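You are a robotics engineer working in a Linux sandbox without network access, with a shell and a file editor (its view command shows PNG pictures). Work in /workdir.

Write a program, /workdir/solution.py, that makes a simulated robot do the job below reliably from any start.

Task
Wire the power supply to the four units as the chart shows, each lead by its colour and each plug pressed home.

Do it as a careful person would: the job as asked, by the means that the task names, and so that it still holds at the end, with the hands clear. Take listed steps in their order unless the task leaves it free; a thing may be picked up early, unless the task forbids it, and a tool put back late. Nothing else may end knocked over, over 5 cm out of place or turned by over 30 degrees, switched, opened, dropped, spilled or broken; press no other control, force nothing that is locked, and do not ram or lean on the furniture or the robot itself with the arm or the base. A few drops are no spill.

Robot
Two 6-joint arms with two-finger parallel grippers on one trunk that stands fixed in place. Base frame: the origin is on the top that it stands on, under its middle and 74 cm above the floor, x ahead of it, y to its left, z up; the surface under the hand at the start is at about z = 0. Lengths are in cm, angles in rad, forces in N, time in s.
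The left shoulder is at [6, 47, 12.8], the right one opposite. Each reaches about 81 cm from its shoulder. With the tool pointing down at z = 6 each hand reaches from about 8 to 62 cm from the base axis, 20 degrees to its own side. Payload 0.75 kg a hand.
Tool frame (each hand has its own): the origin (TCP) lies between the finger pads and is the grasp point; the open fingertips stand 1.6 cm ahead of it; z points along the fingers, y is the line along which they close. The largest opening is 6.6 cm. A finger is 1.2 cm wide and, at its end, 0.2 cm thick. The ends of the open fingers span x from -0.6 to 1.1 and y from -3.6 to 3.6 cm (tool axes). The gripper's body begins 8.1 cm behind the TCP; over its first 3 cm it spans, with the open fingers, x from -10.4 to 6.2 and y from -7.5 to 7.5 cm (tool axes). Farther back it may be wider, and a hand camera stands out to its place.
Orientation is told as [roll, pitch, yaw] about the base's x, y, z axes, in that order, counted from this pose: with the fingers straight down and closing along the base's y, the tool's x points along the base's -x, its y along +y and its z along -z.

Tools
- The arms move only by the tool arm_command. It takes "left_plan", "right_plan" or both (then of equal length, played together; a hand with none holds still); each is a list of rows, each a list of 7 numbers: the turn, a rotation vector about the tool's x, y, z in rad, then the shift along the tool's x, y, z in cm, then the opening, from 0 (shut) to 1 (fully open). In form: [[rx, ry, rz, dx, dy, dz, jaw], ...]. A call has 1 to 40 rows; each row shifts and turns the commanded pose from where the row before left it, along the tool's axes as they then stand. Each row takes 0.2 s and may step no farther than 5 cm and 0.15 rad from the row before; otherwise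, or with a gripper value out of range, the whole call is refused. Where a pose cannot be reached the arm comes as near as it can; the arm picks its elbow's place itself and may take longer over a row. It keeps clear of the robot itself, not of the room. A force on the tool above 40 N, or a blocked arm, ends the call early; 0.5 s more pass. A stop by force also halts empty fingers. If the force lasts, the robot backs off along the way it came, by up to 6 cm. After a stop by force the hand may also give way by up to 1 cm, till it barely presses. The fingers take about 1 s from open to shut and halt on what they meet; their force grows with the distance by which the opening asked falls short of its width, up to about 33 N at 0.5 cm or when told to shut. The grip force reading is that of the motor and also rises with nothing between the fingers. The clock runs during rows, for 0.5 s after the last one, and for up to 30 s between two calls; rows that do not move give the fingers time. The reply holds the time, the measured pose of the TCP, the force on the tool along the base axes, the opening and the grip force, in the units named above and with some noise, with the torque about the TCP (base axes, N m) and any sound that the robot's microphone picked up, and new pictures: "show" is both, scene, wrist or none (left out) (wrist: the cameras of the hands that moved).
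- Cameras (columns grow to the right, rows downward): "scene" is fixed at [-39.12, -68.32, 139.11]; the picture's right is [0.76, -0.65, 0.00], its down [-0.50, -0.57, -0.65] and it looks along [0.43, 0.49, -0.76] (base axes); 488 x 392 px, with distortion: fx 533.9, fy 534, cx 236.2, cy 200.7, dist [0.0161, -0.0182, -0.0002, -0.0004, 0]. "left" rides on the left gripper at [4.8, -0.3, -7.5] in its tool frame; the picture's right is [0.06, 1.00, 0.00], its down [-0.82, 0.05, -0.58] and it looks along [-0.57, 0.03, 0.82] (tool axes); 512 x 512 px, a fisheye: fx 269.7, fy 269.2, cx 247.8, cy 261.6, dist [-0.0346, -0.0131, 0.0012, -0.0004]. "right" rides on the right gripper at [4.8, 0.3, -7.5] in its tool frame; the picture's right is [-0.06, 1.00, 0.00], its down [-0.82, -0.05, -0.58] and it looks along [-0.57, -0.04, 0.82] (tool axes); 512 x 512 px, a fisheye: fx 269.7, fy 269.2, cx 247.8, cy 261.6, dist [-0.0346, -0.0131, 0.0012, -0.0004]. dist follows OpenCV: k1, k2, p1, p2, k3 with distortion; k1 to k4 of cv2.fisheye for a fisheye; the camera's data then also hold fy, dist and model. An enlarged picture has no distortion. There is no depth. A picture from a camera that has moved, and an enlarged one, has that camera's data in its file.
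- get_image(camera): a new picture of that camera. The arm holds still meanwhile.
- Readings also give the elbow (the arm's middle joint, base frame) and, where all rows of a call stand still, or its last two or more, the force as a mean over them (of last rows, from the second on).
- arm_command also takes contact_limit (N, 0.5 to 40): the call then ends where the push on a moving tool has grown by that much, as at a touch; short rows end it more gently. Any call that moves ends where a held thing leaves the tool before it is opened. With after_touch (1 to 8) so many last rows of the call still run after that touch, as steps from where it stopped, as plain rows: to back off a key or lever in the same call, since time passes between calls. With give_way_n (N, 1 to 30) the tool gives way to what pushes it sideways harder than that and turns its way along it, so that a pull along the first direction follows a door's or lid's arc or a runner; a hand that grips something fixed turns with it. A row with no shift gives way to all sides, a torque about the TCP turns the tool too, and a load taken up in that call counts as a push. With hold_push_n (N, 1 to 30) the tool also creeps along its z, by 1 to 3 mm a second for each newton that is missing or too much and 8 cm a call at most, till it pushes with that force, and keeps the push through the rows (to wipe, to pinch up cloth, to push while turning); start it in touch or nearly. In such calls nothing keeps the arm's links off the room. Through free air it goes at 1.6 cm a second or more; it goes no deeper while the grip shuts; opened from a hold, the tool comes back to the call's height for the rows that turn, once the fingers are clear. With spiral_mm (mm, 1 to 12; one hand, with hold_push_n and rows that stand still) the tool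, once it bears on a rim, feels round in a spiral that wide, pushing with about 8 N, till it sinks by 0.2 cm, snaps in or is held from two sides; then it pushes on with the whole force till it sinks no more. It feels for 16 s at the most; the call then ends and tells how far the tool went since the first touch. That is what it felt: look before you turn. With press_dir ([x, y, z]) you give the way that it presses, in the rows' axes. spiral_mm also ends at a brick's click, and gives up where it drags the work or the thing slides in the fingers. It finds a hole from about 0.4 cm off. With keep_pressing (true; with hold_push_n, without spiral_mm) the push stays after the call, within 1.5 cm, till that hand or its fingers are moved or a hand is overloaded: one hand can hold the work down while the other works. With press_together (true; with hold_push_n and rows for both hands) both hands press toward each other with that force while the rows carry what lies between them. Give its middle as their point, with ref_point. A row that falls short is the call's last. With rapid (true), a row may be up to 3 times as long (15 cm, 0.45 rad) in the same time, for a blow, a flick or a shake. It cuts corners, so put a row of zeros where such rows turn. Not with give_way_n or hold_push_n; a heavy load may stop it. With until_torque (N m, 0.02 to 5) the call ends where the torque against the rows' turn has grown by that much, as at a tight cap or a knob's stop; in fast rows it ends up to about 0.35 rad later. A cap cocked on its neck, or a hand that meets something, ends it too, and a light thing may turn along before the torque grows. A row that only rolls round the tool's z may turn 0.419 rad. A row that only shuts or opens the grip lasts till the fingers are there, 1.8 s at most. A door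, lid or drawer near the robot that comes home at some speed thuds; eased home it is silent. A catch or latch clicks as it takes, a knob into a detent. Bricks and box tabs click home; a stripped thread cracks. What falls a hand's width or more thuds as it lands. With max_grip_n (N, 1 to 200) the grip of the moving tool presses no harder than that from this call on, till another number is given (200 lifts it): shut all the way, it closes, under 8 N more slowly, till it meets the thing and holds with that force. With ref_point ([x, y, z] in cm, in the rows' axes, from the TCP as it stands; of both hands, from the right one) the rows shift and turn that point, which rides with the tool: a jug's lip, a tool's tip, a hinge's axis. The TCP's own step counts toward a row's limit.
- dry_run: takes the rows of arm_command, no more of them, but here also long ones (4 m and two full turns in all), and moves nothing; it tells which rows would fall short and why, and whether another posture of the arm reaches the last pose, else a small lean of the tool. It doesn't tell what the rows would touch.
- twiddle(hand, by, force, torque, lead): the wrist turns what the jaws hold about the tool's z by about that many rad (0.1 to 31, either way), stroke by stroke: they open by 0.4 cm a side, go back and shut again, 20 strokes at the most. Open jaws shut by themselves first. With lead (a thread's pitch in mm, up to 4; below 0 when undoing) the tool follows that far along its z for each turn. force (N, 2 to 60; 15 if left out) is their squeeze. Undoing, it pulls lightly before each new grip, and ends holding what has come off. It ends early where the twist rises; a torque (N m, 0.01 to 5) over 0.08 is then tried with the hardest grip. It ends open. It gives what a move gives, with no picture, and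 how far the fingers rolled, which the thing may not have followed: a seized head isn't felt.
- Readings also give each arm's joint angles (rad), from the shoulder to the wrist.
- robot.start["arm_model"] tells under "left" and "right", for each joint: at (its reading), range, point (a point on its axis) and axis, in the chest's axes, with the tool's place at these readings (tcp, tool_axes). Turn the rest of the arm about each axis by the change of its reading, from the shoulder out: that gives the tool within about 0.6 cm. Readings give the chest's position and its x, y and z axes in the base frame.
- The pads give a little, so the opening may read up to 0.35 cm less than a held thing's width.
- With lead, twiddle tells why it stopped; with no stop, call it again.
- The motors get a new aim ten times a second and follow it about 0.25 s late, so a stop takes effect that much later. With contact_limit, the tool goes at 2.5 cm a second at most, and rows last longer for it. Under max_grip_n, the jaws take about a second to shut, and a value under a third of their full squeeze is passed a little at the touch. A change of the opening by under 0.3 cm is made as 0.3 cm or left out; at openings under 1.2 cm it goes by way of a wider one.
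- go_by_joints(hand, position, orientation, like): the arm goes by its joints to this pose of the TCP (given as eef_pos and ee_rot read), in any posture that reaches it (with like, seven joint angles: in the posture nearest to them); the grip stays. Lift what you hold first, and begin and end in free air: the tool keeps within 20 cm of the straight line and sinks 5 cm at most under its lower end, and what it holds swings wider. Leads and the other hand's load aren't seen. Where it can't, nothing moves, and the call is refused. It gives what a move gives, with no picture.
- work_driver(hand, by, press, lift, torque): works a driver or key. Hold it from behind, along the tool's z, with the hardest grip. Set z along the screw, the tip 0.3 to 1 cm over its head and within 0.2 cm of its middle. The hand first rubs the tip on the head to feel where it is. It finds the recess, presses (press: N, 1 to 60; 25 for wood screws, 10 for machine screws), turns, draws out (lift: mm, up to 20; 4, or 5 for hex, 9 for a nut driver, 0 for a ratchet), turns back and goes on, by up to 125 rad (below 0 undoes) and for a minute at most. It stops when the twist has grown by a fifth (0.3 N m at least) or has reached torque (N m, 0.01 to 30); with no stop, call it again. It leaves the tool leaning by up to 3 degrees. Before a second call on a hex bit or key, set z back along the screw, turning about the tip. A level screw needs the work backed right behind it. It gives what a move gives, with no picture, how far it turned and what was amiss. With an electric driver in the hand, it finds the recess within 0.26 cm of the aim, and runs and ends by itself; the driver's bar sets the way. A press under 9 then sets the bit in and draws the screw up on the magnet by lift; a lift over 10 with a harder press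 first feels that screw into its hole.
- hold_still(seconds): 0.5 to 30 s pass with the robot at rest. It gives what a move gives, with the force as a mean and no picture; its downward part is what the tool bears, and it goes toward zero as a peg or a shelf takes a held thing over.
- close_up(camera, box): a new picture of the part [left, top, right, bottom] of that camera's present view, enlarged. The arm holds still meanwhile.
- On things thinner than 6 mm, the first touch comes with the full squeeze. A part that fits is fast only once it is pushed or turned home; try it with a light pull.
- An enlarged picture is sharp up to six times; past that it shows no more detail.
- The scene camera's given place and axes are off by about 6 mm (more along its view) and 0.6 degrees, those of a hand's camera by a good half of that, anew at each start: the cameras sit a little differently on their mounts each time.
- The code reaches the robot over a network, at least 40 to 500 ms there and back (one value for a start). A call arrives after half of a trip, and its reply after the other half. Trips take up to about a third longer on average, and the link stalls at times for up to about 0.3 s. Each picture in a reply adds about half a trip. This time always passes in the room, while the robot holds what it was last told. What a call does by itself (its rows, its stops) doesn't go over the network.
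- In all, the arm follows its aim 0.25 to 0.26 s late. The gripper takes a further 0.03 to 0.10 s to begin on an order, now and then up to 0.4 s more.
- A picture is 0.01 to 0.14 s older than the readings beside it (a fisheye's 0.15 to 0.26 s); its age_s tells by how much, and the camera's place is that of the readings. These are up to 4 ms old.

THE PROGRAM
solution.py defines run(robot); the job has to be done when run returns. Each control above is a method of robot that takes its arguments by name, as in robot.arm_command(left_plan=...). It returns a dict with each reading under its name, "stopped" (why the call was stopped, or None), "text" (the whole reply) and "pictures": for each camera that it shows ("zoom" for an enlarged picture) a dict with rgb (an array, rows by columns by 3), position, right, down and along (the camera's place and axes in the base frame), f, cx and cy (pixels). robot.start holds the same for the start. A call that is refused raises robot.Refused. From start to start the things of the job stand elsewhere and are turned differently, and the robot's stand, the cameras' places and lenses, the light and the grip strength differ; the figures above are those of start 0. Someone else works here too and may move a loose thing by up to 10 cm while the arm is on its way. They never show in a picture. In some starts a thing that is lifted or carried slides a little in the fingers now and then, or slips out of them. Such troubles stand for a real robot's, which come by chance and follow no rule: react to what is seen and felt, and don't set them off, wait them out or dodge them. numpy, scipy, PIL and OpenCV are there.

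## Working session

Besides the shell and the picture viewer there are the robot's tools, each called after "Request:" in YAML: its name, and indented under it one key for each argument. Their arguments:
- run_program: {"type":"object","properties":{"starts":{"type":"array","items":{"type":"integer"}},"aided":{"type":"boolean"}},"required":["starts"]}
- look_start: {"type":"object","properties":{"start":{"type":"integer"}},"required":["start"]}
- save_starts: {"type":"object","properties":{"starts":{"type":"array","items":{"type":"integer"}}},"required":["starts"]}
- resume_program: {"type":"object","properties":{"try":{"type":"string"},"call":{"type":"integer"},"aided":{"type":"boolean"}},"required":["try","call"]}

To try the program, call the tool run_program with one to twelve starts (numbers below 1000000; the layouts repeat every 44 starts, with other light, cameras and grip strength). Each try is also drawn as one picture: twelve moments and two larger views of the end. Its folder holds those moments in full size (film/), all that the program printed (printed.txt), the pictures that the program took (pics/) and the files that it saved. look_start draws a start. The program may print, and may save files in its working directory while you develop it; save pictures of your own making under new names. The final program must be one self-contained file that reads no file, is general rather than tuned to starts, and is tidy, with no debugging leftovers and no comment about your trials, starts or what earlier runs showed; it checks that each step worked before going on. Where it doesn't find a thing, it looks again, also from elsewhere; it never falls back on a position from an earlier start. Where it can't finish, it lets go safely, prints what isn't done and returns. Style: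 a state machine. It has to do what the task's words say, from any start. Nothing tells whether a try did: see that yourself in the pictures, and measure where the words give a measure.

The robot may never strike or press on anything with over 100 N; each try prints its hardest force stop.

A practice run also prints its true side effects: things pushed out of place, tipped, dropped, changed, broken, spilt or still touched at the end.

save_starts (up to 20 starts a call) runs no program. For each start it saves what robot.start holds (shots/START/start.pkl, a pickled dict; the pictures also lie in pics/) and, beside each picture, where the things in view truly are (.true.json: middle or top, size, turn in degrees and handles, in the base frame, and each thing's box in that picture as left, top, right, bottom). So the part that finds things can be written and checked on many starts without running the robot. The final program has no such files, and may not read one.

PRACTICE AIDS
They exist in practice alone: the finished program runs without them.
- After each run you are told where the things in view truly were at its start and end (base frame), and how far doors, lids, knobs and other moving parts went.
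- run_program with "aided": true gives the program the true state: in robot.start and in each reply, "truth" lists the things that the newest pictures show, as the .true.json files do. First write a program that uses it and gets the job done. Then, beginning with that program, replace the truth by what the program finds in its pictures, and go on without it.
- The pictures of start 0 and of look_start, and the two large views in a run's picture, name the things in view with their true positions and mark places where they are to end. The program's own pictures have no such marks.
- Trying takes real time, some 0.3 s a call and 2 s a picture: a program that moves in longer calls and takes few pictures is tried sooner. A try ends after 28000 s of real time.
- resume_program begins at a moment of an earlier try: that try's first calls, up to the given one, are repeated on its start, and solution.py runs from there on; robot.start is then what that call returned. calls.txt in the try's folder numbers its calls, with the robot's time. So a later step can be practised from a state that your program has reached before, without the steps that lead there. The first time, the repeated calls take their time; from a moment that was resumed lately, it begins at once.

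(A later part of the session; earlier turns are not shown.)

```bash
cd /workdir && cat src/80_job.py
```

```text
# ---------------------------------------------------------------- the job

class State(Enum):
    FIND_BASE = auto()
    CALIBRATE = auto()
    READ_CHART = auto()
    SURVEY = auto()
    CHOOSE_LEAD = auto()
    FIND_PLUGS = auto()
    CHECK_CORD = auto()
    MAKE_PLAN = auto()
    PLAN_TUG = auto()
    PICK = auto()
    PINCH_CORD = auto()
    RAISE_BASE = auto()
    RELAY = auto()
    LOWER_BASE = auto()
    CARRY = auto()
    INSERT = auto()
    PRESS = auto()
    RELEASE = auto()
    INSPECT = auto()
    REGRIP = auto()
    VERIFY = auto()
    RECOVER = auto()
    FINISH = auto()


LOW_HOVER, ENTRY_DEPTH, HOME_GAP = 1.5, 0.22, 0.17
ENTRY_FORCE, PRESS_FORCE, MOST_FORCE = 13.0, 23.0, 32.0
ROUNDS_PER_LEAD, ROUNDS_PER_SOCKET, MOST_SETBACKS = 16, 4, 40

# Where the pin feels for the hole: along the fingers and across them, from the place aimed at.
PECKS = ((0, 0), (0.28, 0), (-0.28, 0), (0, 0.22), (0, -0.22), (0.55, 0), (-0.55, 0))
# A plug that leans jams, so one that sticks is rocked by these steps along the fingers under a growing push.
ROCKING = (0.0, 0.4, -0.8, 1.1, -1.4, 0.7)


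def backed(pose, distance):
    return pose.shifted(-distance * pose.R[:, 2])


def outward(side):
    return np.array([1.0, 1.0 if side == "left" else -1.0, 1.0])


class Job:
    """The state machine. Each state's method checks its own work and returns the next state."""

    def __init__(self, robot):
        self.cell = Cell(robot)
        self.room, self.calibration = self.cell.room, self.cell.calibration
        self.arm = self.wiring = self.colour = self.tactics = self.plan = None
        self.number = self.seat = self.mouth = self.hold_on_base = None
        self.unhooked, self.failed_grasps = set(), []
        self.unchecked, self.confirmed, self.verified = [], set(), False
        self.base_found, self.calibrated, self.surveyed = False, set(), False
        self.hints = {colour: [] for colour in HUES}
        self.rounds = Counter()

    def run(self):
        state = State.FIND_BASE
        while state is not None:
            try:
                state = getattr(self, state.name.lower())()
            except (Setback, self.cell.robot.Refused) as setback:
                print(f"{state.name}: {setback}")
                self.rounds["setbacks"] += 1
                fallback = State.RECOVER if self.rounds["setbacks"] < MOST_SETBACKS else State.FINISH
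                state = None if state is State.FINISH else fallback

    # ------------------------------------------------------------ helpers

    def _park(self, arm):
        pose = Pose(tool_axes(0.0), outward(arm.side) * [30.0, 44.0, 30.0])
        if norm(arm.tool().p - pose.p) > 3:
            arm.travel(pose, FULL_OPENING)

    def _use(self, side):
        """Hands the work to that arm, with the other one out of its way."""
        if self.arm is not self.cell.arms[side]:
            self._park(self.cell.arms[side].other)
            self.arm = self.cell.arms[side]
        return self.arm

    def _nearest_arm(self, point):
        def distance(arm):
            return norm((point - arm.kinematics.shoulder)[:2]) - (10 if arm is self.arm else 0)

        return self._use(min(self.cell.arms.values(), key=distance).side)

    def _finder(self, views, colour=None):
        return PlugFinder(views, colour or self.colour, self.calibration.base())

    def _open_sockets(self, colour):
        return [number for number in self.wiring[colour] if number not in self.room.seated]

    def _plausible(self, plug, views):
        """Rules out the chart's dots and lines, and what floats in the air unless it is very plain to see."""
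        sight_lines = np.linspace([view.pose.p for view in views], plug.centre, 30)
        resting = plug.centre[2] < 3.2 or plug.score > 0.8 and self.room.to_base(plug.centre) < 2.5
        return plug.score > 0.7 and self.room.to_chart(sight_lines).min() > 0.4 \
            and (resting or plug.score > 0.88 and self.room.to_base(plug.centre) < 10)

    def _doubt(self, number):
        self.confirmed.discard(number)
        self.unchecked += [] if number in self.unchecked else [number]

    def _note_plugs(self, views):
        """Brings the room's plugs up to date with the views; returns the loose ones that they show, by colour."""
        room, shown = self.room, {}
        for colour, sockets in self.wiring.items():
            finder = self._finder(views, colour)
            found = [plug for plug in finder.search() if self._plausible(plug, views)] \
                if self._open_sockets(colour) else []
            for number in sockets:
                within = 3.5 if number in room.seated else 1.2
                standing = [plug for plug in found if norm(plug.centre - room.home(number).at(-0.3)) < within]
                found = [plug for plug in found if plug not in standing]
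                if standing and number not in room.seated:
                    room.seated[number] = colour
                    self._doubt(number)
            wanted = len(self._open_sockets(colour))
            shown[colour] = found[:wanted]
            kept = [plug for plug in room.loose[colour] if not finder.would_show(plug)]
            if colour != self.colour:
                found = [plug for plug in found if all(norm(plug.centre - old.centre) > 2.5 for old in kept)]
            kept = [plug for plug in kept if all(norm(plug.centre - new.centre) > 2.5 for new in found)]
            known = found + kept if colour == self.colour else sorted(found + kept, key=lambda plug: -plug.score)
            room.loose[colour] = known[:wanted]
        return shown

    # ------------------------------------------------------------ getting to know the place

    def find_base(self):
        arms = self.cell.arms.values()
        self.base_found = self.rounds["setbacks"] == 0 and any(
            self.cell.find_base(arm, self.cell.first_picture(arm)) for arm in arms)
        for place, arm in itertools.product(([24.0, 24.0, 30.0], [32.0, 12.0, 28.0]), arms):
            if not self.base_found:
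                start = arm.tool()
                arm.nudge(UP * max(0.0, place[2] - start.p[2]), stride=3.0)
                arm.glide(Pose(tool_axes(0.0), outward(arm.side) * place), FULL_OPENING)
                self.base_found = self.cell.find_base(arm, self.cell.picture(arm))
        return State.CALIBRATE if self.base_found else State.FINISH

    def calibrate(self):
        """Sights the base from the most telling poses till each camera's place on its hand is known."""
        for side in ("right", "left"):
            arm, sightings = self._use(side), 0
            for _ in range(7):
                if side in self.calibrated:
                    break
                targets = self.calibration.base()([[x, 0.0, TOP] for x in (0.0, -7.0 * outward(side)[1])])
                viewpoints = [pair for target in targets
                              for pair in self.cell.viewpoints(arm, target, 21.0, pitches=(35, 0, -35))]
                view = self.cell.visit(arm, [(0.3 * cost + 3 * np.log(self.calibration.doubt(side, pose)), pose)
                                             for cost, pose in viewpoints])
                sightings += view is not None and view.marks > 0
                if sightings >= 3 and self.calibration.doubt(side) < 0.13 or sightings >= 5:
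                    self.calibrated.add(side)
            if sightings >= 3:
                self.calibrated.add(side)
            if side not in self.calibrated:
                raise Setback(f"the {side} camera does not make out the base")
        return State.READ_CHART

    def read_chart(self):
        arm, views = self._use("left"), []
        for x, distance in ((0, 34), (10, 30), (-10, 30), (18, 28), (-16, 28), (5, 40)):
            target = self.calibration.base()([x, 21.0, 11.0])
            facing = self.calibration.base().R[:, 1]
            viewpoints = self.cell.viewpoints(arm, target, distance, pitches=(-20, -35))
            view = self.cell.visit(arm, [(cost + 6 * angle_between(pose.R[:2, 2], facing[:2]), pose)
                                         for cost, pose in viewpoints])
            views += [] if view is None else [view]
            chart = find_chart(views)
            if chart is not None and wiring_of(chart[1]) is not None:
                self.room.chart, self.wiring = chart[0], wiring_of(chart[1])
                return State.SURVEY
        raise Setback("the chart cannot be read")

    def survey(self):
        for x in (24.0, -26.0):
            target = self.calibration.base()([x, -8.0, 0.0])
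            self._note_plugs(self.cell.look_round(self._nearest_arm(target), target, 32.0))
        self.surveyed = True
        return State.CHOOSE_LEAD

    # ------------------------------------------------------------ one plug after another

    def _may_be_hooked(self, colour):
        """Whether the lead lies so that its cord could run round one of the base's feet, and would tear if pulled."""
        plugs = self.room.loose[colour]
        if colour in self.unhooked or len(self._open_sockets(colour)) < 2:
            return False
        return len(plugs) < 2 or self.room.foot_within(cord_between(*plugs), 3.5) is not None

    def choose_lead(self):
        """Hooked leads are freed first. Then come those of the inner supply sockets, the hardest to get at later."""
        if self.unchecked:
            return State.INSPECT
        waiting = [colour for colour in HUES if self._open_sockets(colour) and self.rounds[colour] < ROUNDS_PER_LEAD]
        if not waiting:
            return State.VERIFY

        def rank(colour):
            x = SOCKETS[self.wiring[colour][0], 0]
            return (self.rounds[colour] // 8, not self._may_be_hooked(colour), len(self._open_sockets(colour)),
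                    abs(x), -x)

        self.colour = min(waiting, key=rank)
        self.rounds[self.colour] += 1
        self.verified = False
        return State.FIND_PLUGS

    def find_plugs(self):
        known = self.room.loose[self.colour]
        places = ([np.mean([plug.centre for plug in known], axis=0)] if known else []) + self.hints[self.colour]
        sweep = self.calibration.base()([(x, y, 0.0) for x in (0, -20, 20, -36, 34) for y in (-14, 4)])
        if places:
            sweep = sweep[np.argsort(norm(sweep - places[0], axis=1))]
        for target in places + list(sweep):
            for _ in range(2):
                shown = self._note_plugs(self.cell.look_round(self._nearest_arm(target), target, 22.0))[self.colour]
                if self.unchecked:
                    return State.INSPECT
                if not shown:
                    break
                middle = np.mean([plug.centre for plug in shown], axis=0)
                if norm(middle - target) < 10:
                    return State.CHECK_CORD if self._may_be_hooked(self.colour) else State.MAKE_PLAN
                target = middle
        raise Setback(f"no loose {self.colour} plug is to be seen")

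    def _trace_cord(self):
        """For each loose plug of the lead, the run of the cord from it and which of its points are seen twice."""
        room, colour = self.room, self.colour
        target = np.mean([plug.at(RELIEF_END - 4) for plug in room.loose[colour]], axis=0)
        views = self.cell.look_round(self._nearest_arm(target), target, 24.0, count=3)
        if not self._note_plugs(views)[colour]:
            raise Setback(f"the {colour} plug is not where it was")
        tracer = CordTracer(views, colour, self.calibration.base())
        for plug in room.loose[colour]:
            run, sightings = tracer.trace(plug, room.twin(colour, plug))
            yield plug, run, sightings > 1

    def _misses_near(self, plan, within_turn):
        offsets = [plan.grasp.pose.offset_to(pose) for pose in self.failed_grasps]
        return sum(norm(offset[:3]) < 2.0 and norm(offset[3:]) < within_turn for offset in offsets)

    def _adopt(self, plans):
        """Takes the cheapest plan, shunning grasps that have failed; returns whether there is one."""
        plans = [plan for plan in plans if self._misses_near(plan, np.pi) < 3]
        self.plan = min(plans, key=lambda plan: plan.cost + 4 * self._misses_near(plan, 0.4), default=None)
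        return self.plan is not None

    def check_cord(self):
        """Follows the cord and, if it runs round a foot under the base's plate, plans how to free it."""
        room, colour = self.room, self.colour
        _, run, sure = next(self._trace_cord())
        if sure.mean() < 0.35 and len(room.loose[colour]) == 2:
            run = cord_between(*room.loose[colour])
        foot = room.foot_within(run, 1.6)
        if foot is None or room.under_plate(run).sum() < 4:
            self.unhooked.add(colour)
            return State.CHOOSE_LEAD
        self.tactics = Tactics(room, colour, self.wiring[colour], foot)
        if not self._adopt(self.tactics.freeing_plans()):
            raise Setback(f"the {colour} cord is caught behind a foot of the base")
        return State.PICK

    def make_plan(self):
        self.tactics = Tactics(self.room, self.colour, self.wiring[self.colour])
        plans = self.tactics.direct_plans()
        if not self._adopt(plans) or self.plan.cost > 11:
            plans += [plan._replace(cost=plan.cost + 20 * (plan.cost > RELAY_COST))
                      for plan in self.tactics.relay_plans()]
        return State.PICK if self._adopt(plans) else State.PLAN_TUG

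    def plan_tug(self):
        """A plug that the fingers cannot get round is to be moved by its cord."""
        if not self._adopt([plan for traced in self._trace_cord() for plan in self.tactics.tugging_plans(*traced)]):
            self.failed_grasps.clear()
            raise Setback(f"the {self.colour} lead is out of the hands' reach")
        return State.PINCH_CORD

    def _sight_loose(self, plug, enlarged):
        """The plug as the hand's camera now shows it; it may have moved, as the hand pushes its cord."""
        view, twin = self.cell.picture(self.arm), self.room.twin(self.colour, self.plan.plug)
        finder = self._finder([view]).without(twin)
        seen = finder.fit(Guesses([plug], 1.0, 0.3))
        if seen.score < 0.8:
            seen = max([seen] + [other for other in finder.search() if norm(other.centre - plug.centre) < 7],
                       key=lambda other: other.score)
        if enlarged:
            finder = self._finder([self.cell.close_up(self.arm, view, seen.centre, 2.8)]).without(twin)
            seen = finder.sharpen(finder.fit(Guesses([seen], 0.6, 0.2)))
        if seen.score < 0.7 or angle_between(seen.axis, self.plan.plug.axis) > 0.7:
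            raise Setback(f"the {self.colour} plug is not where it was")
        return seen.settled(view.pose.p)

    def _reach_round(self):
        """Steers the open fingers round the planned plug by sight, the more slowly if it moves; returns the plug."""
        arm, plug, grasp = self.arm, self.plan.plug, self.plan.grasp
        gap = APPROACH
< truncated lines 309-363 >
...     self._take_up(Plug(UP + overhang * axis, axis), overhang + 4.0)
        return State.RELAY

    def raise_base(self):
        """The other hand takes one of the units and tilts the base, till the foot is clear of the cord."""
        helper, lift = self.arm.other, self.plan.lift
        self.hold_on_base = self.calibration.base() @ lift.grip
        helper.travel(self.hold_on_base.shifted(APPROACH * UP), UNIT_OPENING)
        for gaps in ((2.5,), (1.6, 1.4, 0.5, 0.0)):
            base = helper.reckoning(self.cell.look(helper)) @ self.calibration.base()
            for gap in gaps:
                helper.steer((base @ lift.grip).shifted(gap * UP), 0.9)
        helper.grip(0.0)
        self.hold_on_base = helper.tool()
        if not helper.holds(5.2, 6.0):
            raise Setback("the fingers did not close on the unit")
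        raised = (base @ lift.tilt)(base.local(self.hold_on_base.p))
        helper.lean(-14.0, np.zeros(6))
        for _ in range(10):
            lacking = raised - helper.tool().p
            if lacking[2] < 0.15 and helper.holds(5.2):
                return State.RELAY
            helper.nudge(np.clip(0.6 * lacking + 0.1 * UP, -0.5, 0.5), stride=0.3)
        raise Setback("the base does not lift")

    def lower_base(self):
        helper = self.arm.other
        if helper.holds():
            helper.glide(self.hold_on_base, stride=0.4)
        if helper.tool().p[2] < self.hold_on_base.p[2] + 4:
            helper.relax()
            helper.grip(UNIT_OPENING)
            helper.nudge(APPROACH * UP, stride=2.0)
        self.hold_on_base = None
        self._park(helper)
        return State.FIND_PLUGS

    def _check_hold(self):
        if not self.arm.holds_plug():
            raise Setback(f"the {self.colour} plug has slipped in the fingers")

    def _anchor(self):
        """Where the held plug's cord ends, if that is known."""
        return next((twin.at(RELIEF_END) for twin in self.room.plugs(self.colour)), None)

    def _let_go(self):
        """Opens and draws back along the fingers, so that no cord stays hooked between them; failing that, upward."""
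        arm = self.arm
        arm.held = None
        arm.relax()
        arm.grip(PINCH_OPENING)
        try:
            arm.nudge(0.5 * UP - APPROACH * arm.tool().R[:, 2], stride=2.5)
        except Setback:
            arm.relax()
            arm.nudge(APPROACH * UP, stride=2.0)

    def relay(self):
        """Lays the held plug down on the planned spot."""
        arm, spot, overhang = self.arm, self.plan.spot, self.plan.overhang
        turned = turn(UP * heading_of(spot.axis)) @ lying_grasp(grasp_angle(arm.held))[0].R
        pose = seating_pose(arm.held, spot, turned)
        arm.travel(pose.shifted((3.0 + overhang) * UP + 0.5 * overhang * spot.axis), anchor=self._anchor(), stride=2.5)
        for gap in (1.0, 0.15):
            arm.steer(pose.shifted(gap * UP), 0.9)
        self.room.loose[self.colour].append(spot)
        self._let_go()
        return State.CHOOSE_LEAD if self.hold_on_base is None else State.LOWER_BASE

    def carry(self):
        """Takes the plug over its socket. A first plug goes high, and its twin is let down on a chosen spot."""
        arm = self.arm
        cost, self.seat, touchdown, twin = self.tactics.delivery(arm.side, arm.tool(), arm.held, self.number)
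        if np.isinf(cost):
            raise Setback(f"the {self.colour} plug cannot be seated as it is held")
        if touchdown is not None:
            self.room.loose[self.colour] = []
            self.hints[self.colour].insert(0, twin.centre)
            arm.travel(Pose(touchdown.R, [*touchdown.p[:2], HANG_HEIGHT]), heights=(HANG_HEIGHT,), stride=3.0, rest=5)
            self._check_hold()
            arm.glide(touchdown, stride=1.0)
            arm.glide(touchdown.shifted(-6.0 * twin.axis - 3.0 * UP), stride=1.5)
            self.room.loose[self.colour] = [twin]
        arm.travel(self.seat.shifted(HOVER * UP), anchor=self._anchor(), stride=2.5)
        self._check_hold()
        return State.INSERT

    # ------------------------------------------------------------ seating a plug

    def _over(self, place, gap):
        """The tool's pose with the held plug upright and its pin's tip that far above place."""
        return seating_pose(self.arm.held, Plug(place + (PIN_TIP + gap) * UP, -UP), self.seat.R)

    def _take_sight(self):
        """Looks how the plug sits in the fingers and where the socket's mouth is by the arm's own reckoning.

        Returns how far the pin is from where it was thought to be."""
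        arm = self.arm
        view = self.cell.look(arm)
        self.mouth = arm.reckoning(view)(self.room.socket(self.number))
        to_view = arm.reckoning(view).inverse() @ arm.tool()
        guess = arm.held.moved(to_view)
        finder = self._finder([self.cell.close_up(arm, view, guess.at(0.2), 2.8)])
        seen = finder.fit(Guesses([guess], 0.5, 0.1))
        if seen.score < 0.78:
            slid = [Plug(guess.at(slide), turn(swing * to_view.R[:, 1]) @ guess.axis)
                    for slide in (-0.8, 0.0, 0.8) for swing in (-0.6, -0.3, 0.0, 0.3, 0.6)]
            seen = finder.fit(Guesses(slid, 0.4, 0.3))
        if seen.score < 0.78:
            return np.inf
        seen = finder.sharpen(seen)
        arm.held = seen.moved(to_view.inverse())
        return norm(seen.tip - guess.tip)

    def _take_aim(self):
        """Comes down to hover over the socket, till two looks in a row agree on the pin."""
        arm = self.arm
        self._take_sight()
        for _ in range(2):
            seat = self._over(self.mouth, -HOME_DEPTH)
            if np.isinf(arm.planner.cost(seat.R[None], seat.p[None], arm.opening(), room=-0.1)[0]):
                raise Setback(f"the {self.colour} plug has turned too far in the fingers")
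            arm.steer(self._over(self.mouth, LOW_HOVER), stride=2.0)
            self._check_hold()
            if self._take_sight() < 0.35:
                return

    def _peck(self, place):
        """Lowers the pin onto place, steering as it goes; returns the height at which a light push leaves its tip."""
        arm, over = self.arm, self._over(place, 0.0)
        for gap in (0.7, 0.4, 0.25, 0.25, 0.2, 0.2):
            off = arm.tool().offset_to(over.shifted(gap * UP))
            miss = arm.plug().tip - place
            if miss[2] < 0.45 and norm(miss[:2]) < 0.09:
                break
            arm.nudge(0.75 * (gap * UP - miss), 0.75 * off[3:] * (gap > 0.3))
        arm.bear_down(over, ENTRY_FORCE, over.p[2] - 2 * ENTRY_DEPTH)
        return arm.plug().tip[2]

    def insert(self):
        arm, felt = self.arm, []
        self.rounds["aims"] += 1
        if self.rounds["aims"] > 3:
            raise Setback(f"the {self.colour} plug does not go into socket {SOCKET_NAMES[self.number]}")
        self._take_aim()
        closing = self.seat.R[:, 1]
        for ahead, aside in PECKS[:3 if self.rounds["aims"] == 1 else None]:
            place = self.mouth + ahead * np.cross(closing, UP) + aside * closing
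            place[2] = max(felt, default=place[2])
            felt.append(self._peck(place))
            if felt[-1] < place[2] - ENTRY_DEPTH:
                self.mouth = place
                return State.PRESS
            arm.relax()
            arm.nudge(1.0 * UP)
        arm.nudge(2.0 * UP)
        return State.INSERT

    def press(self):
        """Pushes the plug down till it has come to its stop or slips in the fingers."""
        arm, over = self.arm, self._over(self.mouth, 0.0)
        home = over.p[2] - HOME_DEPTH
        try:
            arm.bear_down(over, PRESS_FORCE, home - 0.3)
            for sway in ROCKING:
                if arm.tool().p[2] < home + HOME_GAP:
                    break
                arm.lean(np.clip(MOST_FORCE - arm.push(), 0, 2.5), np.r_[sway * cord_side(over.R), 0, 0, 0])
            if arm.tool().p[2] > home - 0.3:
                arm.bear_down(over, min(arm.push() + 4, MOST_FORCE), home - 0.3)
        except Setback as setback:
            print(f"PRESS: {setback}")
        arm.relax()
        if np.isfinite(self._take_sight()) and arm.plug().tip[2] > self.mouth[2] - ENTRY_DEPTH and arm.holds_plug():
            arm.nudge(3.0 * UP)
            return State.INSERT
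        return State.RELEASE

    def release(self):
        self.room.seated[self.number] = self.colour
        self._doubt(self.number)
        self._let_go()
        return State.INSPECT

    def _sight_seated(self, view):
        """The plug that stands in the socket as an enlarged picture shows it; None if it shows none."""
        home = self.room.home(self.number)
        finder = self._finder([self.cell.close_up(self.arm, view, home.at(-0.4), 2.8)])
        seen = finder.fit(Guesses([home, Plug(home.at(-0.4), -UP)], np.diag([0.08, 0.08, 0.5]), 0.15, PIN_TIP))
        if seen.score < 0.6:
            return None
        seen = finder.sharpen(seen)
        sight, miss = seen.at(BODY_FRONT) - view.pose.p, home.centre - seen.at(BODY_FRONT)
        shift = sight * (miss[:2] @ sight[:2]) / (sight[:2] @ sight[:2])
        return seen.moved(Pose(p=shift)) if norm((miss - shift)[:2]) < 0.4 and norm(shift) < 1.5 else None

    def _views_of(self, plug):
        """Views that show the plug from the side along with the base's print: from here if that will do, then others."""
        arm, lines = self.arm, []
        camera = arm.tool() @ self.calibration.mount(arm.side)
        line = plug.centre - camera.p
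        if norm(line) < 30 and 0.25 < -unit(line)[2] < 0.8 and angle_between(line, camera.R[:, 2]) < rad(40):
            lines.append(line)
            yield self.cell.look(arm)
        for _ in range(3):
            arm = self._nearest_arm(plug.centre)
            view = self.cell.visit(arm, self.cell.viewpoints(arm, plug.centre, 24.0, taken=lines, pitches=(-25, 64)))
            if view is not None:
                lines.append(plug.centre - view.pose.p)
                yield view

    def inspect(self):
        """Looks whether a plug stands in its socket with its shoulder down on the top."""
        number = self.number = min(self.unchecked, key=lambda n: norm(self.room.socket(n) - self.arm.tool().p))
        self.unchecked.remove(number)
        self.colour = self.room.seated[number]
        sightings = (self._sight_seated(view) for view in self._views_of(self.room.home(number)) if view.marks)
        plug = next(filter(None, sightings), None)
        if plug is None:
            del self.room.seated[number]
            self.hints[self.colour].insert(0, self.room.socket(number))
        elif plug.at(BODY_FRONT)[2] < TOP + HOME_GAP:
            self.confirmed.add(number)
        elif self.rounds[number] < ROUNDS_PER_SOCKET:
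            self.rounds[number] += 1
            self.verified = False
            self._doubt(number)
            return State.REGRIP
        return State.CHOOSE_LEAD

    def regrip(self):
        """Takes a plug that stands proud by its strain relief, where the fingers cannot slide down it."""
        options = []
        for arm, held in itertools.product(self.cell.arms.values(), map(held_by_relief, SEATING_ANGLES[:4])):
            costs, R, p = arm.planner.seatings(self.number, held)
            costs += 2 * (arm is not self.arm) + 0.5 * norm(rotvec_of(R @ arm.tool().R.T), axis=1)
            options.append((costs.min(), arm.side, held, Pose(R[costs.argmin()], p[costs.argmin()])))
        cost, side, held, self.seat = min(options, key=lambda option: option[0])
        if np.isinf(cost):
            raise Setback(f"the plug in socket {SOCKET_NAMES[self.number]} is out of the hands' reach")
        arm = self._use(side)
        arm.travel(backed(self.seat.shifted(0.5 * UP), APPROACH), PINCH_OPENING)
        for gaps in ((3.0,), (1.2, 0.3, 0.0), (0.0, 0.0)):
            view = self.cell.look(arm)
            plug = self._sight_seated(view)
            if plug is None:
                raise Setback(f"the plug in socket {SOCKET_NAMES[self.number]} is not to be seen")
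            self.mouth, relief = arm.reckoning(view)([self.room.socket(self.number), plug.at(RELIEF_GRIP)])
            for gap in gaps:
                arm.steer(backed(Pose(self.seat.R, relief - self.seat.R @ held.at(RELIEF_GRIP)), gap), 0.85)
        arm.grip(0.0)
        if arm.opening() < 0.35:
            raise Setback(f"the fingers missed the plug in socket {SOCKET_NAMES[self.number]}")
        arm.held = Plug(arm.tool().local(relief) * [1, 0, 1] - RELIEF_GRIP * held.axis, held.axis)
        return State.PRESS

    # ------------------------------------------------------------ ending

    def verify(self):
        """Has every plug inspected once more after the last handling of any."""
        if self.verified:
            return State.FINISH
        self.verified = True
        for number in self.room.seated:
            self._doubt(number)
        return State.CHOOSE_LEAD

    def _clear_hand(self):
        """Lets down what the working hand still holds, and takes the hand away from the work."""
        arm = self.arm
        if arm.held is not None and arm.holds():
            arm.nudge(-arm.planner.drop(arm.tool(), arm.opening(), arm.held) * UP, stride=2.0)
        if arm.tool().p[2] < 12 or arm.jaw == 0:
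            self._let_go()

    def recover(self):
        """Frees the hands, laying down what they hold, and takes up the work where it stands."""
        arm = self.arm
        if arm is None:
            return State.CALIBRATE if self.base_found else State.FIND_BASE
        if arm.held is not None:
            self.hints[self.colour].insert(0, arm.tool().p * [1, 1, 0])
            self.rounds["rescues"] += 1
            if arm.holds() and self.rounds["rescues"] < 3:
                arm.relax()
                arm.nudge(3.0 * UP, stride=2.0)
                spot = self.tactics.resting_place(arm.side, arm.plug(), grasp_angle(arm.held), self.plan.overhang)[1]
                self.plan = self.plan._replace(spot=spot if self.plan.lift is None else self.plan.plug)
                if self.plan.spot is not None:
                    return State.RELAY
        self._clear_hand()
        if self.hold_on_base is not None:
            return State.LOWER_BASE
        if len(self.calibrated) < 2:
            return State.CALIBRATE
        if self.wiring is None:
            return State.READ_CHART
        return State.CHOOSE_LEAD if self.surveyed else State.SURVEY

    def finish(self):
        for number, name in enumerate(SOCKET_NAMES):
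            if number not in self.confirmed:
                print(f"Not done: socket {name} has no plug that is seen to be home.")
        if self.arm is not None and self.arm.jaw == 0:
            self._clear_hand()
        if self.hold_on_base is not None:
            self.lower_base()
        for arm in self.cell.arms.values() if self.base_found else ():
            self._park(arm)
        return None


def run(robot):
    Job(robot).run()
```

```bash
cd /workdir && sed -n 305,366p src/80_job.py; cat dev/trace.py dev/hook.py; cat dev/brief.sh
```

```text
    def _reach_round(self):
        """Steers the open fingers round the planned plug by sight, the more slowly if it moves; returns the plug."""
        arm, plug, grasp = self.arm, self.plan.plug, self.plan.grasp
        gap = APPROACH
        for stage in range(9):
            before, plug = plug, self._sight_loose(plug, enlarged=gap <= 0)
            goal = grasp_pose(plug, grasp.pose.R[:, 1], grasp.angle)
            off = goal.local(arm.tool().p)
            slack = 0.3 if stage < 5 else 0.45
            if gap <= 0 and abs(off[0]) < slack and abs(off[1]) < 0.5 \
                    and bite(plug.moved(arm.tool().inverse())) > 0.65 - slack \
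                    and norm(goal.offset_to(arm.tool())[3:]) < 0.4 * slack:
                return plug
            if arm.planner.clearance(goal.R[None], goal.p[None], PINCH_OPENING, but=self.plan.plug.centre)[0] < -0.2:
                raise Setback(f"the {self.colour} plug lies too close to something")
            restless = norm(plug.centre - before.centre) > 0.6 or abs(off[1]) > 0.6
            gaps = (3.0,) if stage == 0 else (1.5,) if restless else (1.2, 0.3, 0.0) if gap > 2 else (0.3, 0.0) \
                if gap > 0 else (-0.1,)
            for gap in gaps:
                arm.steer(backed(goal, gap), 1.0 if gap > 1 else 0.8)
        raise Setback(f"the {self.colour} plug keeps moving away")

    def _take_up(self, held, height):
        """Notes that the planned grasp has come off, and lifts the plug."""
        self.failed_grasps.pop()
        self.arm.held, self.number = held, self.plan.socket
        self.rounds["aims"] = self.rounds["rescues"] = 0
        self.room.loose[self.colour].remove(self.plan.plug)
        self.hints[self.colour] = [self.plan.plug.centre]
        self.arm.nudge(height * UP, stride=2.0)

    def pick(self):
        self.failed_grasps.append(self.plan.grasp.pose)
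        arm = self._use(self.plan.side)
        arm.travel(backed(self.plan.grasp.pose, APPROACH), PINCH_OPENING)
        held = self._reach_round().moved(arm.tool().inverse())
        arm.grip(0.0)
        if not arm.holds_plug():
            raise Setback(f"the fingers did not close on the {self.colour} plug alone")
        self._take_up(held, 4.0)
        self._check_hold()
        if self.plan.socket is not None:
            return State.CARRY
        return State.RELAY if self.plan.lift is None else State.RAISE_BASE

    def pinch_cord(self):
        """Takes the cord near the plug, which from then on is taken to stand straight out from the fingers."""
        grasp, overhang = self.plan.grasp, self.plan.overhang
        self.failed_grasps.append(grasp.pose)
        arm = self._use(self.plan.side)
        arm.travel(backed(grasp.pose, APPROACH), PINCH_OPENING)
        goal = arm.reckoning(self.cell.look(arm)) @ grasp.pose
        for gap in (3.0, 1.5, 0.3, -0.4):
            arm.steer(backed(goal, gap), 0.9)
        arm.grip(0.0)
        if not arm.holds(thickest=0.7):
            raise Setback(f"the fingers did not close on the {self.colour} cord alone")
        axis = np.array([np.sin(grasp.angle), 0.0, np.cos(grasp.angle)])
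        self._take_up(Plug(UP + overhang * axis, axis), overhang + 4.0)
        return State.RELAY

    def raise_base(self):


# dev tracing
STOP = dict(seated=99, state=None, calls=10**9)
class Halt(BaseException): pass
def _wrap(cls, name, after=None, before=None):
    f = getattr(cls, name)
    def g(self, *a, **k):
        if before: before(self, *a, **k)
        r = f(self, *a, **k)
        if after: after(self, r, *a, **k)
        return r
    setattr(cls, name, g)
def P(pl): return f'{pl.centre} ax{pl.axis} s{pl.score:.2f}'
def tr(job, colour=None):
    c = colour or job.colour
    return 'TRUE ' + ' '.join(f"{t['centre']} y{t['yaw']:.0f} t{t['tilt']}" for t in job.cell.robot.things(f'{c} plug')) if job.cell.robot.truth else ''
def snapshot(job, name):
    robot = job.cell.robot; reply = job.cell.reply
    job.cell.robot = None; job.cell.reply = {k: v for k, v in reply.items() if k != 'pictures'}
    keep = dict(calls=len(LOG) + OFFSET[0], state=name, x=job.calibration.x.copy(), cov=job.calibration.cov.copy(), wiring=job.wiring, colour=job.colour,
                chart=None if job.room.chart is None else (job.room.chart.R, job.room.chart.p), seated=dict(job.room.seated),
                loose={c: [(p.centre, p.axis, p.score) for p in v] for c, v in job.room.loose.items()}, hints=copy.deepcopy(job.hints), unchecked=list(job.unchecked), unhooked=set(job.unhooked), confirmed=set(job.confirmed), side=job.arm and job.arm.side,
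                aims={s: (a.aim.R, a.aim.p, a.aim_is_sure, a.jaw) for s, a in job.cell.arms.items()})
    job.cell.robot, job.cell.reply = robot, reply
    SNAPS.append(keep)
SNAPS = []; OFFSET = [0]; T0 = _time.time()
def _state(name):
    def before(job):
        say(f"== {name} {job.colour} t={job.cell.reply['t']:.0f} wall={_time.time()-T0:.0f}")
        if name == 'choose_lead': snapshot(job, name)
        if name == STOP['state'] or name == 'choose_lead' and len(job.confirmed) >= STOP['seated'] or len(LOG) > STOP['calls']: raise Halt
    f = getattr(Job, name)
    def g(job):
        before(job)
        try: return f(job)
        except Exception as e:
            say('!! SETBACK', name, e, extra(job.cell.reply)); raise
    setattr(Job, name, g)
for _s in State: _state(_s.name.lower())
_wrap(Job, 'calibrate', lambda j, r: say('cal', np.degrees(j.calibration.x[:6]), j.calibration.x[6:9], np.degrees(j.calibration.x[12:18]), j.calibration.x[18:21], j.calibration.x[24:], [round(j.calibration.doubt(s), 2) for s in SIDES]))
_wrap(Job, 'read_chart', lambda j, r: say('chart', j.room.chart.p, j.wiring))
_wrap(Cell, 'look', lambda c, v, arm: say('look', arm.side, 'marks', v.marks, 'tool', arm.tool().p, 'resid', (arm.reckoning(v)(c.room.socket(5)) - c.room.socket(5))))
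_wrap(Job, '_note_plugs', lambda j, r, views: [say('  note', c, [P(p) for p in j.room.loose[c]], len(r[c]), tr(j, c)) for c in HUES if j.room.loose[c] or c == j.colour])
def show_plan(j, r):
    p = j.plan
    if r in (State.PICK, State.PINCH_CORD): say('plan', p.side, round(np.degrees(p.grasp.angle)), f'cost {p.cost:.1f}', j.colour, p.plug.centre, p.spot.centre if p.socket is None else SOCKET_NAMES[p.socket], f'overhang {p.overhang:.1f}' if p.overhang else '', f'LIFT {p.lift.side} {p.lift.grip.p}' if p.lift else '')
for _n in ('make_plan', 'plan_tug', 'check_cord'): _wrap(Job, _n, show_plan)
_wrap(CordTracer, 'trace', lambda t, r, *a: say('  traced', ''.join(map(str, r[1])), 'under', np.all(np.abs(t.base.local(r[0])) < BLOCKS[1, 1], axis=-1).sum(), 'foot', max(round(cv2.pointPolygonTest(r[0][:, None, :2].astype(np.float32), f[:2].tolist(), True), 1) for f in t.base(FEET))))
def peek(j, label):
    if j.cell.robot.truth:
        j.cell.robot.get_image(camera='scene'); say('  ', label, [(t['centre'], t['yaw'], t['tilt']) for t in j.cell.robot.things('machine base')], tr(j))
_wrap(Job, 'raise_base', lambda j, r: (say('  raised', j.arm.other.tool().p - j.hold_on_base.p, j.cell.reply[j.arm.other.side + '_contact_force'], j.arm.other.opening()), peek(j, 'base up')), lambda j: peek(j, 'base before'))
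_wrap(Job, 'lower_base', lambda j, r: peek(j, 'base down'))
_wrap(Job, '_sight_loose', lambda j, r, *a, **k: say('  loose', P(r), 'inhand', j.arm.tool().local(r.centre), 'F', j.arm.push(), tr(j)))
_wrap(Job, 'pick', lambda j, r: say('  picked', j.arm.opening(), P(j.arm.held)))
_wrap(Job, '_take_sight', lambda j, r: say('  held', P(j.arm.held), f'change {r:.2f}', 'world', P(j.arm.plug()), 'tip', j.arm.plug().tip - j.mouth, tr(j)))
_wrap(Job, '_sight_seated', lambda j, r, v: say('  seated', SOCKET_NAMES[j.number], r and f'{P(r)} gap {r.at(BODY_FRONT)[2] - TOP:.2f}', f'dist {norm(v.pose.p - j.room.socket(j.number)):.0f}', tr(j)))
_wrap(Job, 'carry', lambda j, r: j.room.loose[j.colour] and (say('  landing', P(j.room.loose[j.colour][0])), peek(j, 'landed')))
CUR = {}
_wrap(Job, '_peck', lambda j, r, s: (say(f'  pecked {s[2] - r:.2f}'), CUR.clear()), lambda j, s: CUR.update(socket=s))
_wrap(Job, 'press', lambda j, r: CUR.clear(), lambda j: CUR.update(socket=j.mouth))
_wrap(Job, 'recover', None, lambda j: CUR.clear())
_wrap(Arm, 'bear_down', None, lambda a, o, f, l: say('   bear', f, o.p))
_wrap(Arm, 'nudge', lambda a, r, sh, *x, **k: CUR and say('    nudge', np.array(sh, float), 'tip', a.plug().tip - CUR['socket'], 'F', np.array(a.cell.reply[a.side + '_contact_force']), a.opening()))
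_wrap(Arm, 'relax', lambda a, r: say('    relax', extra(a.cell.reply), a.tool().p, np.array(a.cell.reply[a.side + '_contact_force'])))
_wrap(Arm, 'grip', lambda a, r, o: say('    grip', o, a.opening(), a.tool().p))

def restore(robot, folder, calls):
    first, _ = pickle.load(open(f'/workdir/runs/{folder}/log.pkl', 'rb'))
    snap = [s for s in pickle.load(open(f'/workdir/runs/{folder}/snaps.pkl', 'rb')) if s['calls'] == calls][0]
    first['pictures'] = {c: dict(p, rgb=cv2.imdecode(p['rgb'], 1)) for c, p in first['pictures'].items()}
    robot.first = robot._pack(first); robot.start = first; job = Job(robot); OFFSET[0] = calls
    job.cell.reply = robot.hold_still(seconds=.5)
    job.calibration.x, job.calibration.cov, job.wiring, job.hints = snap['x'], snap['cov'], snap['wiring'], snap['hints']
    job.room.chart = Pose(*snap['chart']); job.room.seated.update(snap['seated'])
    for c, v in snap['loose'].items(): job.room.loose[c] = [Plug(*p) for p in v]
    for s, (R, p, sure, jaw) in snap['aims'].items():
        a = job.cell.arms[s]; a.aim, a.aim_is_sure, a.jaw = Pose(R, p), sure, jaw
    job.arm = job.cell.arms[snap['side']]; job.base_found = job.surveyed = True; job.calibrated = set(SIDES)
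    job.unchecked, job.confirmed = snap.get('unchecked', []), snap.get('confirmed', set())
    job.unhooked = snap.get('unhooked', set())
    job.find_base = lambda: State.CHOOSE_LEAD
    return job
RESUME = None
def run(robot):
    robot = Logged(robot)
    try: (restore(robot, *RESUME) if RESUME else Job(robot)).run()
    except Halt: pass
    except Exception:
        import traceback; say(traceback.format_exc()); raise
    finally:
        robot.save(); pickle.dump(SNAPS, open('snaps.pkl', 'wb')); say('snaps', [(s['calls'], len(s['seated'])) for s in SNAPS], f'wall {_time.time()-T0:.0f}')


import pickle, time as _time
np.set_printoptions(precision=2, suppress=True, linewidth=170)
LOG = []
def say(*a):
    with open('say.txt', 'a') as f: print(f'[{len(LOG)}]', *a, file=f)
class Logged:
    def __init__(s, robot):
        s._r = robot; s.start = robot.start; s.Refused = robot.Refused; s.truth = robot.start.get('truth', []); s.first = s._pack(robot.start)
    def _pack(s, rep):
        rep = dict(rep)
        rep['pictures'] = {c: dict(p, rgb=cv2.imencode('.png', p['rgb'])[1]) for c, p in rep.get('pictures', {}).items()}
        return rep
    def __getattr__(s, name):
        def call(**kw):
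            rep = getattr(s._r, name)(**kw)
            if rep.get('truth'): s.truth = rep['truth']
            LOG.append((name, kw, s._pack(rep)))
            return rep
        return call
    def save(s): pickle.dump((s.first, LOG), open('log.pkl', 'wb'))
    def things(s, name): return [t for t in s.truth if t['name'] == name]
def extra(rep): return [l for l in rep['text'].split('\n') if not l.startswith(('left_', 'right_', 'chest', 't:', 'left joints', 'right joints'))]
#!/bin/bash
# brief trace of a run
grep -E "plan (left|right)|SETBACK|landing|landed|pecked|seated|picked|== regrip|Error|Trace|traced|raised|base (up|down|before)|snaps" /workdir/runs/$1/say.txt | sed -e "s/'stops so far[^']*',\? \?//" -e "s/snaps.*wall/wall/" | cut -c1-${2:-190}
```

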